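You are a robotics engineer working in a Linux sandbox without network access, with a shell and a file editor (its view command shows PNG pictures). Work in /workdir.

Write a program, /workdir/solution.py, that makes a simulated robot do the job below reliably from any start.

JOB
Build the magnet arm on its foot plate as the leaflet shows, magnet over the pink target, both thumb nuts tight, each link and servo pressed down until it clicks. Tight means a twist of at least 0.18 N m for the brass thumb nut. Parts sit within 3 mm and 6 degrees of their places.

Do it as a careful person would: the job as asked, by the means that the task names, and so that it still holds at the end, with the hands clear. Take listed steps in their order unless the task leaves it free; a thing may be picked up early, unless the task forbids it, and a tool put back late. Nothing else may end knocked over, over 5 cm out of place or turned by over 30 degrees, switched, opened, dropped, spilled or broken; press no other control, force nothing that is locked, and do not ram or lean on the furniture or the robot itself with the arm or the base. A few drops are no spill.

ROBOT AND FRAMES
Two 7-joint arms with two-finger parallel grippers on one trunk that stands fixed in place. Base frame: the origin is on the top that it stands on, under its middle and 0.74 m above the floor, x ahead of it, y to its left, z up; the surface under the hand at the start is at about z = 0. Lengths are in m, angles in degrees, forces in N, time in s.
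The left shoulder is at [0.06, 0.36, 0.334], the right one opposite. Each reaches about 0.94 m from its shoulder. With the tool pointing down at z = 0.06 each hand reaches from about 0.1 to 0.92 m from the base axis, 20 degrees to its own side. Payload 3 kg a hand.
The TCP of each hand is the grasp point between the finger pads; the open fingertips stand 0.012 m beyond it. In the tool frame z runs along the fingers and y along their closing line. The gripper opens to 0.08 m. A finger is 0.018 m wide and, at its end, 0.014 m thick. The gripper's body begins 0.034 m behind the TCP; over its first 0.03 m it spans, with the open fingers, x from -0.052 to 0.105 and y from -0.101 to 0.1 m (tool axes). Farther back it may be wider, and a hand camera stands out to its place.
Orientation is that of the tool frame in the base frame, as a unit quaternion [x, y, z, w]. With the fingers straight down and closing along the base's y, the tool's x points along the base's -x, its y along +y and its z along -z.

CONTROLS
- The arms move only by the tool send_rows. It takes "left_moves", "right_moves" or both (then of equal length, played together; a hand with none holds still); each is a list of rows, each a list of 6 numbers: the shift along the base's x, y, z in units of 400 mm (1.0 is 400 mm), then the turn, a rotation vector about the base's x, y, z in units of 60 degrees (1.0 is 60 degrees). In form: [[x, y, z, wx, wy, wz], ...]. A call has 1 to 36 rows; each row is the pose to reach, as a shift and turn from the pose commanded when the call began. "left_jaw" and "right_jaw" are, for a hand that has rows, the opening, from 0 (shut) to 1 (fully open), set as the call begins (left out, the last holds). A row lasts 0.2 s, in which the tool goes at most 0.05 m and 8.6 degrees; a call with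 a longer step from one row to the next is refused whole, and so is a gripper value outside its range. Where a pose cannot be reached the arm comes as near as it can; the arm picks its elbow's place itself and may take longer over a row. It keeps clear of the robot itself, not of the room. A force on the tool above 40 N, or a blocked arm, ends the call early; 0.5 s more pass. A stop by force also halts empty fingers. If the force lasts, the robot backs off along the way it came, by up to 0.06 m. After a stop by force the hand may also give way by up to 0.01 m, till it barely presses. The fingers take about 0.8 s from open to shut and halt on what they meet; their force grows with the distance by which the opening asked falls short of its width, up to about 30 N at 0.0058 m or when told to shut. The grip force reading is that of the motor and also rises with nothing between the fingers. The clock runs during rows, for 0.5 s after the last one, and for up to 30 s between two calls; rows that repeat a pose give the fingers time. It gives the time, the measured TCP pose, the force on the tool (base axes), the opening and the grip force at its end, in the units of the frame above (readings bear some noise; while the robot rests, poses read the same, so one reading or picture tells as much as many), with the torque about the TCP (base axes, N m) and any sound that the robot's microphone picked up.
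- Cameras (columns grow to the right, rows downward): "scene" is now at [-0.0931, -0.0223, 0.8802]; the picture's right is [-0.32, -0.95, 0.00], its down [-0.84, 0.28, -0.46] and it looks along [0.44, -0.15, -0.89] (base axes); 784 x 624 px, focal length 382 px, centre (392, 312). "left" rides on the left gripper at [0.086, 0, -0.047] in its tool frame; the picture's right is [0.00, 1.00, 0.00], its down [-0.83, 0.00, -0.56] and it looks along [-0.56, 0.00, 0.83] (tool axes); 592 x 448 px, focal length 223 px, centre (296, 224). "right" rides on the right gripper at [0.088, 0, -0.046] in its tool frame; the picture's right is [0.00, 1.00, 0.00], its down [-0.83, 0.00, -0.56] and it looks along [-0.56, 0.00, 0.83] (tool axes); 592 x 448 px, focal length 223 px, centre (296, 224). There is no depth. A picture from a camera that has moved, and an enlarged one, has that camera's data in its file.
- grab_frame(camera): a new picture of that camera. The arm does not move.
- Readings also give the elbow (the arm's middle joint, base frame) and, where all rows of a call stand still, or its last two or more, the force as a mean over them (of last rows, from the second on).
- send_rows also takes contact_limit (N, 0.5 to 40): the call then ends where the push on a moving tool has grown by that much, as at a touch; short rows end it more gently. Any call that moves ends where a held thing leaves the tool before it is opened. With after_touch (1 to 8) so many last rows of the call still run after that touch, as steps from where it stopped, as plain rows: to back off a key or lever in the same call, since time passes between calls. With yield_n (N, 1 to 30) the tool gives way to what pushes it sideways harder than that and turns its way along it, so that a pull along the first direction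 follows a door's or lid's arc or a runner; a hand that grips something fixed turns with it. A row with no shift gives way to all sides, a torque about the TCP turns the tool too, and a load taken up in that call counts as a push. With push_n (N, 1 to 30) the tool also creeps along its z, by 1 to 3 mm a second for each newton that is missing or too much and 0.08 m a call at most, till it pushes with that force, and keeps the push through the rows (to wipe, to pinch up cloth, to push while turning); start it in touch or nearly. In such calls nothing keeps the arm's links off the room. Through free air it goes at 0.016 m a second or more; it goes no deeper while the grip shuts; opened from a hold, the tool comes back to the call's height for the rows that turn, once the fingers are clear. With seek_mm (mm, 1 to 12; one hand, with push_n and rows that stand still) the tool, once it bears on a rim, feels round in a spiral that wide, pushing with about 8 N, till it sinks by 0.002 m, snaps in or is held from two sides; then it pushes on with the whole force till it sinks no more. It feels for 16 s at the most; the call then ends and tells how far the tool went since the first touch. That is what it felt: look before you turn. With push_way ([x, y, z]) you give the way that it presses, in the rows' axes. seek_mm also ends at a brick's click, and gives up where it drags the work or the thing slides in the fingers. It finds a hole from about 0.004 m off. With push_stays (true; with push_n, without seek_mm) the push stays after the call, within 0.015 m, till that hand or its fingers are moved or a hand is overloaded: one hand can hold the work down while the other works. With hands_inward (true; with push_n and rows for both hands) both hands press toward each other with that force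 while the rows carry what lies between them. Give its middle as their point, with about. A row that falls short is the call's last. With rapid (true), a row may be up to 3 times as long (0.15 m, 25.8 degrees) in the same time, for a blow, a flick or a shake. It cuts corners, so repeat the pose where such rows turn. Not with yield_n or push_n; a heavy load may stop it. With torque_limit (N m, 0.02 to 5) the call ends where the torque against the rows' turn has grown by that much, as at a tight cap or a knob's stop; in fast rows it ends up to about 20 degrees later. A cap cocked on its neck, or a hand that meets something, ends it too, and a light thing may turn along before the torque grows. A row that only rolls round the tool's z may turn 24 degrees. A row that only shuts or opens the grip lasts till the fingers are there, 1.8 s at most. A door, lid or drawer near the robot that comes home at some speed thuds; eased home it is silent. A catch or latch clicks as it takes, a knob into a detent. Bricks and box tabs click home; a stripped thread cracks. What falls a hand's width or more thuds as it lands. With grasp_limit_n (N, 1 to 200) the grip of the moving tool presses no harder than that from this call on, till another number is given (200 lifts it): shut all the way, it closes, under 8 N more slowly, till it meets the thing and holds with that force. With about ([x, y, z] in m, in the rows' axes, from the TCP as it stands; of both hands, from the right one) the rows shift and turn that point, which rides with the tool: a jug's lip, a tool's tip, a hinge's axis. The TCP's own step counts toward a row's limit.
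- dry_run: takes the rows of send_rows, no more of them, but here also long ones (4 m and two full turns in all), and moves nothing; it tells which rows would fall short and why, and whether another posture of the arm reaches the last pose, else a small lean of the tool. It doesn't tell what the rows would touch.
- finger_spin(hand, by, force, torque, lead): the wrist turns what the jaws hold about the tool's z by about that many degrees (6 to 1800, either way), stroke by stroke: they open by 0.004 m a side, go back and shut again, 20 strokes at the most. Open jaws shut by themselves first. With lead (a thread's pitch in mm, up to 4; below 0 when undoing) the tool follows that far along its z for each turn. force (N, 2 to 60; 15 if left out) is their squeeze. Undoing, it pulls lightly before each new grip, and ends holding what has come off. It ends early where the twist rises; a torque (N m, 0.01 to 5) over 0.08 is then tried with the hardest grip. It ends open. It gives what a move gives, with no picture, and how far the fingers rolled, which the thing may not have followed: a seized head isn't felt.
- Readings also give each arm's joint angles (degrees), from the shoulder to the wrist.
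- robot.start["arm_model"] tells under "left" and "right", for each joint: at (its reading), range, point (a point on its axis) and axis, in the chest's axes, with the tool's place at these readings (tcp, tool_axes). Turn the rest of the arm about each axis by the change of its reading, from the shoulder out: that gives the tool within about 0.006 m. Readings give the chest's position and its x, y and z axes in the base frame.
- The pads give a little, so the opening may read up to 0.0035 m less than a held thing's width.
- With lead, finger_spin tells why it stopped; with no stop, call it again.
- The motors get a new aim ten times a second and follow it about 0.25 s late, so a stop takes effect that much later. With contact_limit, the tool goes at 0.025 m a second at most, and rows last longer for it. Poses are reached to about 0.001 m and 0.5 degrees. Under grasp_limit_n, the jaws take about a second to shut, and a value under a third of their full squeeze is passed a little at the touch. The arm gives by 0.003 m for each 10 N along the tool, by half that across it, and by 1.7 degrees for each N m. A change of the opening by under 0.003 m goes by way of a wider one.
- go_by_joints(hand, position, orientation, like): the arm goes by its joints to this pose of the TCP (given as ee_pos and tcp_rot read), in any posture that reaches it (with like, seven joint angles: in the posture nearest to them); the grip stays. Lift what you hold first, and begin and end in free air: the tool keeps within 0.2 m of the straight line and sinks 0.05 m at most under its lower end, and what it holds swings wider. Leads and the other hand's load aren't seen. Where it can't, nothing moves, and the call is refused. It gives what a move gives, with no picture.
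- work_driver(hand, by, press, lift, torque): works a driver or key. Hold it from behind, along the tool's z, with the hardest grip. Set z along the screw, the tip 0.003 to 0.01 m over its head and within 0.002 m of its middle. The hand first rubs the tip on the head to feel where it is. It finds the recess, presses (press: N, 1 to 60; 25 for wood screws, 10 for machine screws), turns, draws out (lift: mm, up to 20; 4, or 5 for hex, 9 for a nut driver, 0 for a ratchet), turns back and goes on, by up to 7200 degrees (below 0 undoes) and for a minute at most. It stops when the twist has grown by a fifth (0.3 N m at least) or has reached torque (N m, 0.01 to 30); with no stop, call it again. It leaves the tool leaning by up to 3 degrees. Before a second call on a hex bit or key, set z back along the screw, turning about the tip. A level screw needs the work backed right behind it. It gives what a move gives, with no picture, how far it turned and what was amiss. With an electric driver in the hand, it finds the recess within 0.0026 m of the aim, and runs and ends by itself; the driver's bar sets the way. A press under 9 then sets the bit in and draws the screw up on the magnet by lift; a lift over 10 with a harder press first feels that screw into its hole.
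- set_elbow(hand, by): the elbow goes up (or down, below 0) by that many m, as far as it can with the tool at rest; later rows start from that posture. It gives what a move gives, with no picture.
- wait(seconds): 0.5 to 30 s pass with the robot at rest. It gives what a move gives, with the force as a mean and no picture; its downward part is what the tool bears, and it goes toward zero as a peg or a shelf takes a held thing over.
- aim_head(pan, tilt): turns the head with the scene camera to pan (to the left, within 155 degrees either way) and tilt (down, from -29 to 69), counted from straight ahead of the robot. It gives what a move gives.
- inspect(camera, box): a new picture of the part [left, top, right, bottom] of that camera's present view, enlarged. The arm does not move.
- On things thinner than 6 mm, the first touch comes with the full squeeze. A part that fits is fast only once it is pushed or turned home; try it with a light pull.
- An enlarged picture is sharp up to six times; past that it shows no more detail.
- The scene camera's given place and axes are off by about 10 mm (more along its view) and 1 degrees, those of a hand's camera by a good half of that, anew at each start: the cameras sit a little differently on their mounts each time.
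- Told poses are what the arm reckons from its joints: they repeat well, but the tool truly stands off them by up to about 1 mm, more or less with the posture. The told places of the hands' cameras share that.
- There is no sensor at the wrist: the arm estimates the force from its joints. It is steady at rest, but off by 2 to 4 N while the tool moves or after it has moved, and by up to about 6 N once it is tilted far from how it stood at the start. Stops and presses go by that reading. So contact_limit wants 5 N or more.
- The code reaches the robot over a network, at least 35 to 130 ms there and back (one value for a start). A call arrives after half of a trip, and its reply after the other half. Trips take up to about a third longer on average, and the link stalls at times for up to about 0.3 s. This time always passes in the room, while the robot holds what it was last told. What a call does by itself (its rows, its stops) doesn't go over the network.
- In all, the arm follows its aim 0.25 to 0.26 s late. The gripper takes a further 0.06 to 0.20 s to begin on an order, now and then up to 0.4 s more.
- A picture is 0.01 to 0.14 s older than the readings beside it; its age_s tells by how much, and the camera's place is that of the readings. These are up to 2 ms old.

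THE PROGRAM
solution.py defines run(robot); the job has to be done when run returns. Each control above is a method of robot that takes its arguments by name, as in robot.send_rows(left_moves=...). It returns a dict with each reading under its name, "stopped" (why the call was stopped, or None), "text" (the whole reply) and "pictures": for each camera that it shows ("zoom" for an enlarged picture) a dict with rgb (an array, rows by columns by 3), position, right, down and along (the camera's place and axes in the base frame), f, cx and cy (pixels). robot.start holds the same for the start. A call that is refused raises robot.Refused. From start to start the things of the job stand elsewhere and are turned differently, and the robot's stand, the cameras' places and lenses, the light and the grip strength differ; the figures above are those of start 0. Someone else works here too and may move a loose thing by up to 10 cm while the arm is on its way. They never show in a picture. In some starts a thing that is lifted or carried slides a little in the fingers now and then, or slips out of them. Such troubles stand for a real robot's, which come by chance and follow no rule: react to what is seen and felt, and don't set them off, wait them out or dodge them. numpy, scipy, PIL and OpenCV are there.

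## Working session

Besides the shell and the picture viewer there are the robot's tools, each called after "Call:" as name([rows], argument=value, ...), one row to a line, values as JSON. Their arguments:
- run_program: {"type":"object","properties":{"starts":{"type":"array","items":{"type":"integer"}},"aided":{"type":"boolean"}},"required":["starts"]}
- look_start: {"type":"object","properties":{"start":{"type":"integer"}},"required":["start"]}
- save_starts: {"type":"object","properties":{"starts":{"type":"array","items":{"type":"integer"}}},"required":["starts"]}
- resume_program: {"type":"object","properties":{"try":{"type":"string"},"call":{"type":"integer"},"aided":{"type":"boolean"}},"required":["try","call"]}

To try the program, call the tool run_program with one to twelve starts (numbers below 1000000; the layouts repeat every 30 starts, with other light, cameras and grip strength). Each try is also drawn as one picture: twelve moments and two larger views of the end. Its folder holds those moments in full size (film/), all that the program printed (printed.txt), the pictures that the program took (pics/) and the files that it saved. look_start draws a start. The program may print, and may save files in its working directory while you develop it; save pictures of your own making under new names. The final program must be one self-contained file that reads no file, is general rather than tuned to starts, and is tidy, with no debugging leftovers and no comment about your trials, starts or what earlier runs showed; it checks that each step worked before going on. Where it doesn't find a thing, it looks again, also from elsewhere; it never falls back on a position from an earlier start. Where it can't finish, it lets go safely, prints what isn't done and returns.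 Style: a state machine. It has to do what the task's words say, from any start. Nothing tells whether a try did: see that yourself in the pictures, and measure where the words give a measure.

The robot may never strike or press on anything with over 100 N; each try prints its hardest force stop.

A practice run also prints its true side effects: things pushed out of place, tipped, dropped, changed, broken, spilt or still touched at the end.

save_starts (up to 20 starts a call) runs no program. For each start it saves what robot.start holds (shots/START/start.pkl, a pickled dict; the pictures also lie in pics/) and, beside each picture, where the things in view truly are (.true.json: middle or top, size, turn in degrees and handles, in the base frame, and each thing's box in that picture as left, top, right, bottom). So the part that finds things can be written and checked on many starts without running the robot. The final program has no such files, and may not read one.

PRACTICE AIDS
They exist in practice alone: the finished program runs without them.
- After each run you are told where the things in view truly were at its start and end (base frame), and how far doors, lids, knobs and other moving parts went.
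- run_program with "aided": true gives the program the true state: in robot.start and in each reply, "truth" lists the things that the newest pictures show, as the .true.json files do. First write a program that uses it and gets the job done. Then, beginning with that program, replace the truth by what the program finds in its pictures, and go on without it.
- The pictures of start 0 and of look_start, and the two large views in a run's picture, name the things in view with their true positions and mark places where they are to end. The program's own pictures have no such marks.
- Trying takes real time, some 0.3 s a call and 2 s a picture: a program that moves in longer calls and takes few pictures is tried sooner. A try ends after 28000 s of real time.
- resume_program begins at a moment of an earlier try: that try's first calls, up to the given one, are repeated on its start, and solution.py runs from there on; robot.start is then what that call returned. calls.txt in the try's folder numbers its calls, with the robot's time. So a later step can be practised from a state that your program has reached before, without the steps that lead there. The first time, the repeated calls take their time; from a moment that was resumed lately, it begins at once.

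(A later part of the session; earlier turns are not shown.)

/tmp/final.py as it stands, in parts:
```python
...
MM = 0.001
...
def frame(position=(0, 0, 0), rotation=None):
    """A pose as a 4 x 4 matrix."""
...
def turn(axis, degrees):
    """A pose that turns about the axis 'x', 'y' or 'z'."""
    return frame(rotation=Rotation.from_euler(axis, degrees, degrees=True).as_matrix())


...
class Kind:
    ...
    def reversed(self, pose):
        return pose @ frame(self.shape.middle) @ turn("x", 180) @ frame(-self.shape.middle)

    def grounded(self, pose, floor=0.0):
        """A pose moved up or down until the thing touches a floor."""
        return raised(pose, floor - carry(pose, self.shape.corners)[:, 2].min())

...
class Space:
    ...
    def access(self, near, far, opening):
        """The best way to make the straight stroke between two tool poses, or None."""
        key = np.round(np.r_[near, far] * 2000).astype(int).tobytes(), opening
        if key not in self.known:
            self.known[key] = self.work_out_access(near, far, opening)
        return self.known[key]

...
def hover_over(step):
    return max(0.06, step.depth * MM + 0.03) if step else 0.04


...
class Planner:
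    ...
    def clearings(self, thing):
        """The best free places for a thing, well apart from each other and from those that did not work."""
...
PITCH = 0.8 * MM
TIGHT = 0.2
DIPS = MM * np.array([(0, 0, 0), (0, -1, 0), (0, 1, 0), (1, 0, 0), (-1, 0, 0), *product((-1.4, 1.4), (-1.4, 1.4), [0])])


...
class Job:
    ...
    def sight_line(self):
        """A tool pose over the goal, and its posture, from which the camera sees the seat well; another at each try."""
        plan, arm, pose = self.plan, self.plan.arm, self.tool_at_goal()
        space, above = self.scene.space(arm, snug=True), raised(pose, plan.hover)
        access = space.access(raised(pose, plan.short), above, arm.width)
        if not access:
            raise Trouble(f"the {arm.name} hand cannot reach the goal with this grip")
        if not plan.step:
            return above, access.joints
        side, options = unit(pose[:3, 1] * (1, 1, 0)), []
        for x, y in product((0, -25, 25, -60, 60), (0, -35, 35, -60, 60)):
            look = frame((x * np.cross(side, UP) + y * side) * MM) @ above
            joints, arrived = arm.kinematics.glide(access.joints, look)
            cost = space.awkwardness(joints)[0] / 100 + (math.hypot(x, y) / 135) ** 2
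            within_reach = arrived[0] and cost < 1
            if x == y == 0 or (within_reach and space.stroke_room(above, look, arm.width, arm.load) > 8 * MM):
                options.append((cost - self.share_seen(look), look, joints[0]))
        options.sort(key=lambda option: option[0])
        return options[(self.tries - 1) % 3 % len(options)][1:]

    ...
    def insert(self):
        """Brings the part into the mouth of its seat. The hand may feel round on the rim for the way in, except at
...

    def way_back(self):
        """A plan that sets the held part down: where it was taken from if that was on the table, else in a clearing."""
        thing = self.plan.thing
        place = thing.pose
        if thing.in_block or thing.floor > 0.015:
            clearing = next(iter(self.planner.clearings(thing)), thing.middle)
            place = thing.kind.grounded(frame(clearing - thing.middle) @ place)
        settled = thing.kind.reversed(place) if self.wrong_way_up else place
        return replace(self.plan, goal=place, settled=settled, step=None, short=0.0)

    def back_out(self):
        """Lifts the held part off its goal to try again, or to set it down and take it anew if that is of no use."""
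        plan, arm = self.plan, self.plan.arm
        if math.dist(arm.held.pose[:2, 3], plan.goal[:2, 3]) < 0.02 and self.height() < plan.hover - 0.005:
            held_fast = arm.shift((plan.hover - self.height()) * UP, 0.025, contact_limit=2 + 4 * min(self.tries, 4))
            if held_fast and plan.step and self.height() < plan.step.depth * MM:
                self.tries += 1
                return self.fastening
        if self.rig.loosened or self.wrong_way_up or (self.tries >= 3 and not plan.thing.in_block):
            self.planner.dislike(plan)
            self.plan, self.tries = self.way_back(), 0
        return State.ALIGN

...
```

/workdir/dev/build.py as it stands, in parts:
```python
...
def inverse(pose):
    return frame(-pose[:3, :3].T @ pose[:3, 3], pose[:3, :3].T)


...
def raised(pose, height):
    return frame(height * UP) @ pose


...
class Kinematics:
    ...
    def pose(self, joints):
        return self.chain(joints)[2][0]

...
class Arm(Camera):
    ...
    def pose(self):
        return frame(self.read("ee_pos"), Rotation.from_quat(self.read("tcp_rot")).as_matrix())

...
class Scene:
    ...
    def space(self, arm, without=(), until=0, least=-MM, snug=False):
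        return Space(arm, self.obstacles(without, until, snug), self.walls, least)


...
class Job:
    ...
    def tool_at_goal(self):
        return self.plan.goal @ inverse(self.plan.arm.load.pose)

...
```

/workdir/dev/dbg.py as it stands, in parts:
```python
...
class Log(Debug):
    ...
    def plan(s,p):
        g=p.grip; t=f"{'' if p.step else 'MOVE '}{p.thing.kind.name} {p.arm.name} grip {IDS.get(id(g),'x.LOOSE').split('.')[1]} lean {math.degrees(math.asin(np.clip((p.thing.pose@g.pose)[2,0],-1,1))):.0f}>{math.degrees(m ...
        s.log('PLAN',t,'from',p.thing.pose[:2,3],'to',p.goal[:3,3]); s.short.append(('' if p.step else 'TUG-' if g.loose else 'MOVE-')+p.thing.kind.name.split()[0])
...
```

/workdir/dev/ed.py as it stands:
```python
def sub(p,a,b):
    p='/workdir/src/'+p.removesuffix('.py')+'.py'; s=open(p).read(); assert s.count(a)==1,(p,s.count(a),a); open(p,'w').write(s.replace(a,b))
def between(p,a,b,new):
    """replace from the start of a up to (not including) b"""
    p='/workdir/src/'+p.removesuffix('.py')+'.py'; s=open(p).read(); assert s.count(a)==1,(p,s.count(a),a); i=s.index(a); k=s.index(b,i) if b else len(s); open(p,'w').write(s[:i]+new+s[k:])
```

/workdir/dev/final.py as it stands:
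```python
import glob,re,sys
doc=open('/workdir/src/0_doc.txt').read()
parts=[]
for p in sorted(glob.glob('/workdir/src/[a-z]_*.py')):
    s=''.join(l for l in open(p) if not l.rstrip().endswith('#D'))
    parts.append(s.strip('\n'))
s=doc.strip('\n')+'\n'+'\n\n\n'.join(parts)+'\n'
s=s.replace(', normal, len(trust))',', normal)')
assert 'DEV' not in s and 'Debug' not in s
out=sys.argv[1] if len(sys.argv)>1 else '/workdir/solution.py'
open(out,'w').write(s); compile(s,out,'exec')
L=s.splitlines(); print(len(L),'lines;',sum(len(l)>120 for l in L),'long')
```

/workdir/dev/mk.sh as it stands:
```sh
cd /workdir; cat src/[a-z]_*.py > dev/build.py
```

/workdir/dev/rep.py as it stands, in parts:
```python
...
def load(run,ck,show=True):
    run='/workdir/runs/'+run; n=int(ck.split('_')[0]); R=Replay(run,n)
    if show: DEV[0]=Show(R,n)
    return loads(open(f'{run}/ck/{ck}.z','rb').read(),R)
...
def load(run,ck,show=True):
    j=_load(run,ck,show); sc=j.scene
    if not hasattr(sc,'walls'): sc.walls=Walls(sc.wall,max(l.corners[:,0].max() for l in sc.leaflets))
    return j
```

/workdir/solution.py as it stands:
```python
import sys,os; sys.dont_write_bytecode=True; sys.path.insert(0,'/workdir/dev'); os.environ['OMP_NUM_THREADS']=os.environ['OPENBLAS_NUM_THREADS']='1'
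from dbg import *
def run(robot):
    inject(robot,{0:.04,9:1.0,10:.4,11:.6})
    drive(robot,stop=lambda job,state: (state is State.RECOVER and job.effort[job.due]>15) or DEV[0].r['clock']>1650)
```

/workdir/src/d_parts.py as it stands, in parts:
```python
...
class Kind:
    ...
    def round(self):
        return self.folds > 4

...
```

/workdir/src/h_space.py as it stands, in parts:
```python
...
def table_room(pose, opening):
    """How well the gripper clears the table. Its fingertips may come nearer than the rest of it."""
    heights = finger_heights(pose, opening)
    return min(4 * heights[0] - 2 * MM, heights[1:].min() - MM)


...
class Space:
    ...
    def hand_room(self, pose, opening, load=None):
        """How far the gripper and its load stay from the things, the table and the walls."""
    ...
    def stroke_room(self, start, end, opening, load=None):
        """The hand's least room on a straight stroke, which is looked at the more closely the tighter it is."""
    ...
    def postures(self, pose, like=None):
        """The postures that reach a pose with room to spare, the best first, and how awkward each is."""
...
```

```bash
cd /workdir; sed -n 1,183p src/j_scene.py; sed -n 215,300p src/j_scene.py
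```

```text
# ---------------------------------------------------------------- what is where

class Scene:
    """What the robot knows of the table. `built` follows STEPS, so it begins with the plate.
    `fallen` holds the kinds that may no longer stand upright on the table.
    `caution` scales the margins that are kept around things."""

    def __init__(self):
        self.walls, self.caution = Walls(), 1.0
        self.leaflets, self.built, self.loose, self.fallen = [], [], [], set()
        self.clutter = np.zeros((0, 4))
        self.bare = np.zeros(Ground.PLACES.shape[:2], bool)

    @property
    def things(self):
        return self.leaflets + self.built + self.loose

    def missing(self):
        """The kinds of the parts that are still needed and whose place is not known."""
        kinds = [step.kind for step in STEPS[len(self.built):]]
        for thing in self.loose:
            if thing.kind in kinds:
                kinds.remove(thing.kind)
        return kinds

    def forget(self, thing):
        self.loose = [other for other in self.loose if other is not thing]

    def seat(self, number):
        """Where the part of a step is to stand."""
        step = STEPS[number]
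        return (self.built[step.on].pose if step.on < len(self.built) else self.seat(step.on)) @ step.seat

    def step_of(self, thing):
        return next((n for n in range(len(self.built), len(STEPS)) if STEPS[n].kind is thing.kind), len(STEPS))

    def over_seat(self, thing):
        """How high a part that counts as loose stands over its seat; infinite if it does not stand there.
        The joints' play lets a seat stray the more, the farther out on the arm it is."""
        number = self.step_of(thing)
        if number != len(self.built) or not thing.upright:
            return math.inf
        *aside, height = thing.pose[:3, 3] - self.seat(number)[:3, 3]
        play = 3 * MM + 0.025 * math.dist(thing.pose[:2, 3], self.built[0].pose[:2, 3]) * (number >= FIRST_FRAIL)
        return height if math.hypot(*aside) < play and height > -4 * MM else math.inf

    def has_entered(self, thing):
        return self.over_seat(thing) < (STEPS[len(self.built)].depth - 2.5) * MM

    def floors(self, eye, spot):
        """The heights of the table and of the built parts that the line from an eye to a spot passes just over."""
        cloud, heights = np.concatenate([carry(thing.pose, thing.shape.cloud) for thing in self.built]), {0.0}
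        for height in np.arange(0.01, 0.27, 0.005):
            point = spot + (eye - spot) * height / eye[2]
            top = cloud[np.linalg.norm(cloud[:, :2] - point[:2], axis=1) < 0.008, 2].max(initial=0)
            if 0.004 < height - top < 0.03 and min(abs(top - other) for other in heights) > 0.008:
                heights.add(top)
        return sorted(heights)[:3]

    def obstacles(self, without=(), until=0, snug=False):
        """Spheres on everything in the way, as it will stand when the step `until` is due. A brush would knock the
        snapped parts loose, so only `snug` strokes, at a seat or at a part up there, may come close to them."""
        tower = self.built + [Thing(STEPS[n].kind, self.seat(n)) for n in range(len(self.built), until)]
        loose = [thing for thing in self.loose if thing not in without and self.step_of(thing) >= until]
        snug = snug or any(thing.perched for thing in without)
        groups = ((tower[1:FIRST_FRAIL], 0.0), (tower[FIRST_FRAIL:], 0.0 if snug else 7 * MM),
                  (tower[:1] + loose, 2.5 * MM), (self.leaflets, 10 * MM))
        return np.concatenate([self.clutter] + [spheres(carry(thing.pose, thing.shape.cloud), self.caution * margin)
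                                                for things, margin in groups for thing in things])

    def space(self, arm, without=(), until=0, least=-MM, snug=False):
        return Space(arm, self.obstacles(without, until, snug), self.walls, least)


def resting_prior(kind, pose, shift=6):
    """How far a thing that rests on the table may be from a guess of its pose."""
    if kind is PLATE:
        return stiffness(pose, (15, 15, 15), (1, 1, 4))
    return stiffness(pose, (shift, shift, 1), (0.5, 0.5, 8 if kind.folds < 360 or pose[2, 2] ** 2 < 0.9 else 0.01))


def turned(kind, pose, axis, degrees):
    """A pose turned about the thing's middle, around an axis of the base."""
    middle = carry(pose, kind.shape.middle)
    return frame(middle) @ turn(axis, degrees) @ frame(-middle) @ pose


def propped_up(kind, pose, eye):
    """Poses that look from an eye much like that of a long thing lying flat, but have one of its ends raised."""
    size = kind.shape.high - kind.shape.low
    ends = carry(pose, kind.shape.middle + np.outer((-0.5, 0.5), size * (size == size.max())))
    for (foot, end), rise in product((ends, ends[::-1]), (0.02, 0.035, 0.052)):
        if rise < 0.7 * math.dist(foot[:2], end[:2]):
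            top = end + (eye - end) * rise / (eye[2] - end[2])
            tip = frame(foot, Rotation.align_vectors([top - foot], [end - foot])[0].as_matrix()) @ frame(-foot)
            yield from (tip @ pose, frame(top - carry(tip, end)) @ tip @ pose)


def touches(thing, others, within):
    tree = cKDTree(carry(thing.pose, thing.shape.cloud))
    return any(tree.query(carry(other.pose, other.shape.cloud))[0].min() < within for other in others)


def resting_fit(view, kind, guesses, reach, others, may_lean, most=900):
    """The best fit of a thing that lies flat as in some guess, unless it clearly leans or lies higher.
    That is believed more readily where it touches another thing, and never where it would reach into the table."""
    fits = [best_fit(view, kind, [guess], reach, partial(resting_prior, kind), others, most) for guess in guesses]
    for fit, guess in zip(fits, guesses) if may_lean else ():
        fit.score -= 0.08 * max(0, abs(fit.pose[2, 3] - guess[2, 3]) / MM - 2)
    flat = max(fits, key=merit)
    if not may_lean:
        return flat
    prior = partial(stiffness, shift=(6, 6, 5), tilt=(10, 10, 10), spinless=kind.folds == 360)
    fits = [best_fit(view, kind, [flat.pose] + [turned(kind, flat.pose, *swing) for swing in product("xy", (15, -15))],
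                     reach, prior, others, most)]
    for pose in propped_up(kind, flat.pose, view.eye) if flat.score > 0.15 else ():
        if touches(Thing(kind, pose), others, 0.015):
            fit = best_fit(view, kind, [pose], reach, prior, others, most)
            fits += [fit] * int(abs(Thing(kind, fit.pose).floor - Thing(kind, flat.pose).floor) < 5 * MM)
    leaning = max(fits, key=merit)
    thing = Thing(kind, leaning.pose)
    better = leaning.score > flat.score + (0.06 if touches(thing, others, 0.009) else 0.15)
    return leaning if better and thing.floor > -3 * MM else flat


@dataclass
class Sighting:
    """A camera's told pose, and the plate's pose as fitted in that camera's frame."""
    told: np.ndarray
    seen: np.ndarray
    weight: np.ndarray


def reconcile(sightings, plate, plate_spread):
    """The correction of a camera's pose, and the plate's pose, that agree best with some sightings."""
    floor = np.diag(np.repeat([0.3 * MM, math.radians(0.08)], 3) ** 2)
    roots = [np.linalg.cholesky(np.linalg.inv(np.linalg.inv(seen.weight + np.eye(6)) + floor)).T for seen in sightings]
    spread = np.r_[np.full(3, 0.01), np.full(3, 0.02), plate_spread * np.array([1, 1, 0.03, 0.4, 0.4, 4])]

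    def misfit(x):
        back = inverse(plate @ twist(x[6:]))
        return np.concatenate([root @ untwist(back @ seen.told @ twist(x[:6]) @ seen.seen)
                               for root, seen in zip(roots, sightings)] + [x / spread])

    best = least_squares(misfit, np.zeros(12), x_scale=0.001)
    DEV[0].log("reconcile", best.x * 1000, round(best.cost, 1))  #D
    return twist(best.x[:6]), level(plate @ twist(best.x[6:] * (1, 1, 0, 1, 1, 1)))


class Finder:
    """Finds things in pictures and enters them in the scene."""

    ORDER = (YELLOW_LINK, RED_LINK, BRACKET, BASE_SERVO, SHOULDER_SERVO, ELBOW_SERVO, TURNTABLE, COIL, NUT, CORE)
    FROM_AFAR = {NUT: PLAIN_NUT}
    COLUMNS = Ground.PLACES[::5, ::5, None] + np.arange(0.01, 0.12, 0.012)[:, None] * UP

    def __init__(self, rig, scene):
        self.rig, self.scene = rig, scene
        self.empty, self.taken = np.zeros((2, *self.COLUMNS.shape[:3]), bool)

    def landmarks(self, view):
        """Finds the leaflets, which stand before the wall ahead, and the side wall in a wide picture."""
        ground = Ground(view, self.rig.body())
        leaflets = self.scene.leaflets = ground.leaflets()
        back = max((leaflet.corners[:, 0].max() for leaflet in leaflets), default=math.inf)
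        self.scene.walls = Walls(ground.right_edge(leaflets), back)
        DEV[0].log("landmarks", [(l.pose[:2, 3], heading(l.pose)) for l in leaflets], self.scene.walls.side, back)  #D

    def strips(self, first):
        """Enlarged pictures of the head's camera across the table, beginning near y = first."""
        for y in sorted(np.arange(self.scene.walls.side + 0.15, 0.5, 0.27), key=lambda y: abs(y - first)):
            yield self.rig.head.look(np.array([(x, y + side, 0) for x in (0.03, 0.53) for side in (-0.2, 0.2)]))

    def known(self, camera):
        """What is known to be in a camera's view. While the core is missing, its block is looked at afresh."""
        unsure = BLOCK if CORE in self.scene.missing() else None
        return [thing for thing in self.scene.things if thing.kind is not unsure] + camera.blinkers()

    def ground(self, camera, view):
        ground = Ground(view, self.rig.body())
        ground.read_paints(self.scene.walls.side, self.known(camera))
        return ground

    def at_seat(self, camera, view):
        """The part that is due, if a camera sees it in its seat, standing on it or toppled on it; in a list."""
        scene = self.scene
        step, seat = STEPS[len(scene.built)], scene.seat(len(scene.built))
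        kind, mouth = step.kind, seat[2, 3] + step.depth * MM
        standing = [raised(seat, height * MM) for height in np.linspace(0, step.depth, 2 + int(step.depth / 7))]
        toppled = [kind.grounded(turned(kind, seat, axis, angle), mouth - sunk * MM)
                   for axis, angle, sunk in product("xy", (25, -25, 55, -55, 90, -90), (2, 11))]
        corners = np.concatenate([carry(pose, kind.shape.corners) for pose in standing])
        if camera is self.rig.head or view.shows(view.pixels(corners)).mean() < 0.9:
            return []
        view = camera.look(corners, 0.015)
        for guesses, shift, swing, enough in (standing, 4, 3, 0.48), (toppled, 5, 10, 0.52):
            prior = partial(stiffness, shift=(shift,) * 3, tilt=(swing, swing, swing + 2), spinless=kind is COIL)
            fit_near = partial(best_fit, view, kind, reach=1.5 * shift * MM, prior=prior, most=500,
                               blockers=self.blockers(camera, None))
            fits = [(fit_near([guess]), guess) for guess in guesses]
            near = [fit for fit, guess in fits if fit.count > 70 and gap(fit.pose, guess)[0] < 0.022]
            fit = fit_near([max(near, key=merit).pose]) if near else Fit(seat)
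            DEV[0].found(camera, view, kind, fit, seat=1)  #D
            if fit.score > enough:
                return [Thing(kind, fit.pose).laid()]
        return []

    def find(self, camera, ground, kind):
        """What a picture shows of a missing part: that part, with its block if it stands in one; or nothing."""
        scene, fallen = self.scene, kind in self.scene.fallen
        seated = fallen and kind is STEPS[len(scene.built)].kind and self.at_seat(camera, ground.view)
        if seated:
            return seated
        if kind is CORE:
            found = self.identify(camera, ground, CORE_IN_BLOCK, CORE_IN_BLOCK)
            if found:
                scene.loose = [thing for thing in scene.loose if thing.kind is not BLOCK]
                return [Thing(BLOCK, found[1].pose), Thing(CORE, raised(found[1].pose, 4 * MM))]
        found = (fallen or kind is not CORE) and self.identify(camera, ground, kind, self.FROM_AFAR.get(kind, kind))
        return [Thing(kind, found[1].pose).laid()] if found else []

    def scan(self, camera, view):
        """Looks for the missing parts in one picture, and notes where else it shows the table to be bare or taken."""
        scene = self.scene
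        ground = self.ground(camera, view)
        for kind in sorted(scene.missing(), key=self.ORDER.index):
            things = self.find(camera, ground, kind)
            if things:
                scene.loose = scene.loose + things
                ground.free &= ~grown(ground.behind(things), 3)
                apart = np.linalg.norm(scene.clutter[:, :2] - things[0].middle[:2], axis=1)
                scene.clutter = scene.clutter[apart > things[0].shape.radius + 0.01]
        scene.bare |= ground.free & ~ground.odd
        cells, odd = ground.cells(self.COLUMNS), grown(cv2.erode(ground.odd.astype(np.uint8), np.ones((5, 5))), 5)
        self.empty |= (ground.free & ~odd)[cells]
        self.taken |= (ground.free & odd & ~grown(ground.behind(scene.things), 8))[cells]

    def map_clutter(self):
        """Enters all else that stands on the table, as columns that no picture looks through."""
        points = self.COLUMNS[np.logical_and.accumulate(~self.empty & self.taken[..., :1], axis=2)]
        known = np.r_[self.scene.obstacles(), MAST, self.rig.feet]
        distance, nearest = cKDTree(known[:, :2]).query(points[:, :2])
        self.scene.clutter = spheres(points[distance > known[nearest, 3] + 0.015], 0.008)

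    def blockers(self, camera, thing):
        held = [camera.held] if camera.load else []
        return [other for other in self.scene.things if other is not thing] + held + camera.blinkers()

    def refit(self, camera, view, thing, reach, doubt=False):
        """The best fit of a loose thing near its known pose; in doubt also in the poses that look much like it."""
        kind, fallen, turns = thing.kind, thing.kind in self.scene.fallen, [np.eye(4)]
        if doubt and kind is CORE:
            turns.append(turn("z", 30))
        elif doubt:
            turns = [twin for twin in kind.twins if fallen or tilt(twin) < 1]
        guesses = [kind.grounded(thing.pose @ motion, thing.floor) for motion in turns]
        return resting_fit(view, kind, guesses, reach, self.blockers(camera, thing), fallen)

    def drop_the_moved(self, camera, view):
        """Forgets the loose parts that a picture should show plainly and does not."""
        for thing in self.scene.loose:
            points = carry(thing.pose, thing.shape.cloud)
            plain = view.shows(view.pixels(points)) & ~hidden_by(self.blockers(camera, thing), points, view.eye)
            if thing.kind not in (BLOCK, CORE) and plain.mean() > 0.85 and view.scale(thing.middle) > 700:
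                fit = self.refit(camera, view, thing, 0.005)
                DEV[0].found(camera, view, thing.kind, fit, neighbour=1)  #D
                if fit.score < 0.33:
                    self.scene.forget(thing)
```

```bash
cd /workdir/dev; cat > _a.py <<'EOF'
from rep import *
j=load('037_start193','600_ALIGN',False); arm=j.plan.arm; pose=j.tool_at_goal(); sp=j.scene.space(arm,snug=True)
print(j.scene.caution, arm.width, sp.stroke_room(pose,raised(pose,.04),arm.width), sp.hand_room(pose,arm.width), table_room(pose,arm.width), len(sp.postures(pose)[0]), j.plan.goal.round(3), pose.round(3), arm.load.pose.round(4), inverse(j.plan.grip.pose).round(4))
EOF
export OMP_NUM_THREADS=1 OPENBLAS_NUM_THREADS=1; time python -B _a.py; sed -n 60,82p ../src/h_space.py
```

```text
1.0 0.0295 -0.0037781373191511074 -0.0037781373191511074 -0.0037781373191511074 34 [[ 0.96  0.29 -0.01  0.44]
 [-0.29  0.96  0.01 -0.15]
 [ 0.01 -0.01  1.   -0.  ]
 [ 0.    0.    0.    1.  ]] [[-0.96  0.29  0.02  0.42]
 [ 0.29  0.96 -0.01 -0.15]
 [-0.02 -0.01 -1.    0.01]
 [ 0.    0.    0.    1.  ]] [[-1.    0.   -0.01 -0.02]
 [ 0.    1.   -0.    0.  ]
 [ 0.01 -0.   -1.    0.01]
 [ 0.    0.    0.    1.  ]] [[-1.    0.    0.   -0.02]
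 [ 0.    1.    0.    0.  ]
 [ 0.    0.   -1.    0.01]
 [ 0.    0.    0.    1.  ]]


class Space:
    """Spheres on everything that one arm has to keep clear of while the other is parked, and the walls.
    The robot itself keeps a hand KEEP_OUT away from both arms. `least` is the room that a stroke must leave."""

    def __init__(self, arm, obstacles, walls, least):
        self.arm, self.kinematics, self.walls, self.least, self.known = arm, arm.kinematics, walls, least, {}
        arms = np.r_[arm.rig.feet, arm_links(arm.rig.other(arm).kinematics, PARKED)]
        self.robot = np.r_[MAST, arms + (0, 0, 0, KEEP_OUT)]
        self.spheres = np.r_[obstacles, self.robot]
        self.slack = np.r_[np.zeros(len(obstacles) + len(MAST)), np.full(len(arms), KEEP_OUT)]
        self.tree = cKDTree(obstacles[obstacles[:, 2] > 0.02, :3])

    def hand_room(self, pose, opening, load=None):
        """How far the gripper and its load stay from the things, the table and the walls."""
        room = min(table_room(pose, opening), self.walls.room(carry(pose, GRIPPER_OUTLINE)).min() - 0.012)
        if room < self.least:
            return room
        apart = self.spheres[:, :3] - carry(pose, (0, 0, -0.09))
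        near = np.einsum("ij,ij->i", apart, apart) < (0.24 + self.spheres[:, 3]) ** 2
        balls = self.spheres[near]
        room = min(room, gripper_room(pose, opening, balls))
real	1m32.276s
user	1m31.899s
sys	0m0.176s
```

```bash
cd /workdir; cat > /tmp/e.py <<'EOF'
import sys; sys.path.insert(0,'/workdir/dev')
from ed import *
sub('l_job','''        access = space.access(raised(pose, plan.short), above, arm.width)
''','''        access = space.access(raised(pose, plan.short if plan.step else OVER_TABLE), above, arm.width)
''')
sub('l_job','''TIGHT = 0.2
''','''TIGHT = 0.2
OVER_TABLE = 5 * MM
''')
between('l_job','''    def way_back(self):''','''    def back_out(self):''','''    def way_back(self):
        """A plan that sets the held part down as it lay: at its old place on the table, or else in a clearing."""
        thing, arm = self.plan.thing, self.plan.arm
        places = [] if thing.in_block or thing.floor > 0.015 else [thing.pose]
        places += [thing.kind.grounded(frame(clearing) @ turn("z", yaw) @ frame(-thing.middle) @ thing.pose)
                   for clearing, yaw in product(self.planner.clearings(thing) or [thing.middle], (0, 90, -90, 180))]
        space = self.scene.space(arm, snug=True)

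        def within_reach(place):
            tool = place @ inverse(arm.load.pose)
            return space.access(raised(tool, OVER_TABLE), raised(tool, hover_over(None)), arm.width)

        place = next(filter(within_reach, places), places[0])
        settled = thing.kind.reversed(place) if self.wrong_way_up else place
        return replace(self.plan, goal=place, settled=settled, step=None, short=0.0)

''')
EOF
python -B - < /tmp/e.py; sh dev/mk.sh; cd dev; cat > _a.py <<'EOF'
from rep import *
j=load('037_start193','599_RECOVER',False); j.wrong_way_up=True
j.plan=j.way_back(); print(j.plan.goal[:3,3], j.sight_line()[0][:3,3])
j=load('037_start193','599_RECOVER',False); j.plan.thing.pose=raised(j.plan.thing.pose,.1)
j.plan=j.way_back(); print(j.plan.goal[:3,3], j.sight_line()[0][:3,3])
EOF
export OMP_NUM_THREADS=1 OPENBLAS_NUM_THREADS=1; time python -B _a.py; cd ..; python -B dev/final.py; python -B -c "import solution"; grep -n "DEV\|#D\|print(" solution.py; sed -n 1,40p solution.py
```

```text
[ 0.44 -0.15 -0.  ] [ 0.42 -0.15  0.05]
[ 0.18 -0.11  0.  ] [ 0.16 -0.11  0.05]
2894 lines; 0 long
2873:        print("Not in place at the end: " + ", ".join(names) if names else "The magnet arm is built.")
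2879:        print(f"Stopped because {self.trouble or 'no move helped'}. Not done: {', '.join(undone)}.")
"""Builds the magnet arm on its foot plate.

A state machine (Job) surveys the table, calibrates the cameras on the foot plate and then takes the parts
one by one, in the leaflet's order: it plans a hand and a grip, measures the part and its seat by fitting
edge models to close-up pictures, inserts it, presses or tightens it and looks whether it sits.
Whatever goes wrong leads to RECOVER, which backs out, looks again and plans anew.
"""
import math
from collections import Counter
from contextlib import suppress
from dataclasses import dataclass, field, replace
from enum import Enum, auto
from functools import cache, cached_property, partial
from itertools import islice, pairwise, product

import cv2
import numpy as np
from scipy.ndimage import correlate1d
from scipy.optimize import least_squares
from scipy.spatial import ConvexHull, cKDTree
from scipy.spatial.distance import cdist
from scipy.spatial.transform import Rotation

MM = 0.001
UP = np.array([0.0, 0.0, 1.0])
SIDES = {"left": 1, "right": -1}


# ---------------------------------------------------------------- rigid motions

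def frame(position=(0, 0, 0), rotation=None):
    """A pose as a 4 x 4 matrix."""
    pose = np.eye(4)
    pose[:3, 3] = position
    if rotation is not None:
        pose[:3, :3] = rotation
    return pose


def turn(axis, degrees):
real	1m31.720s
user	1m31.391s
sys	0m0.202s
```

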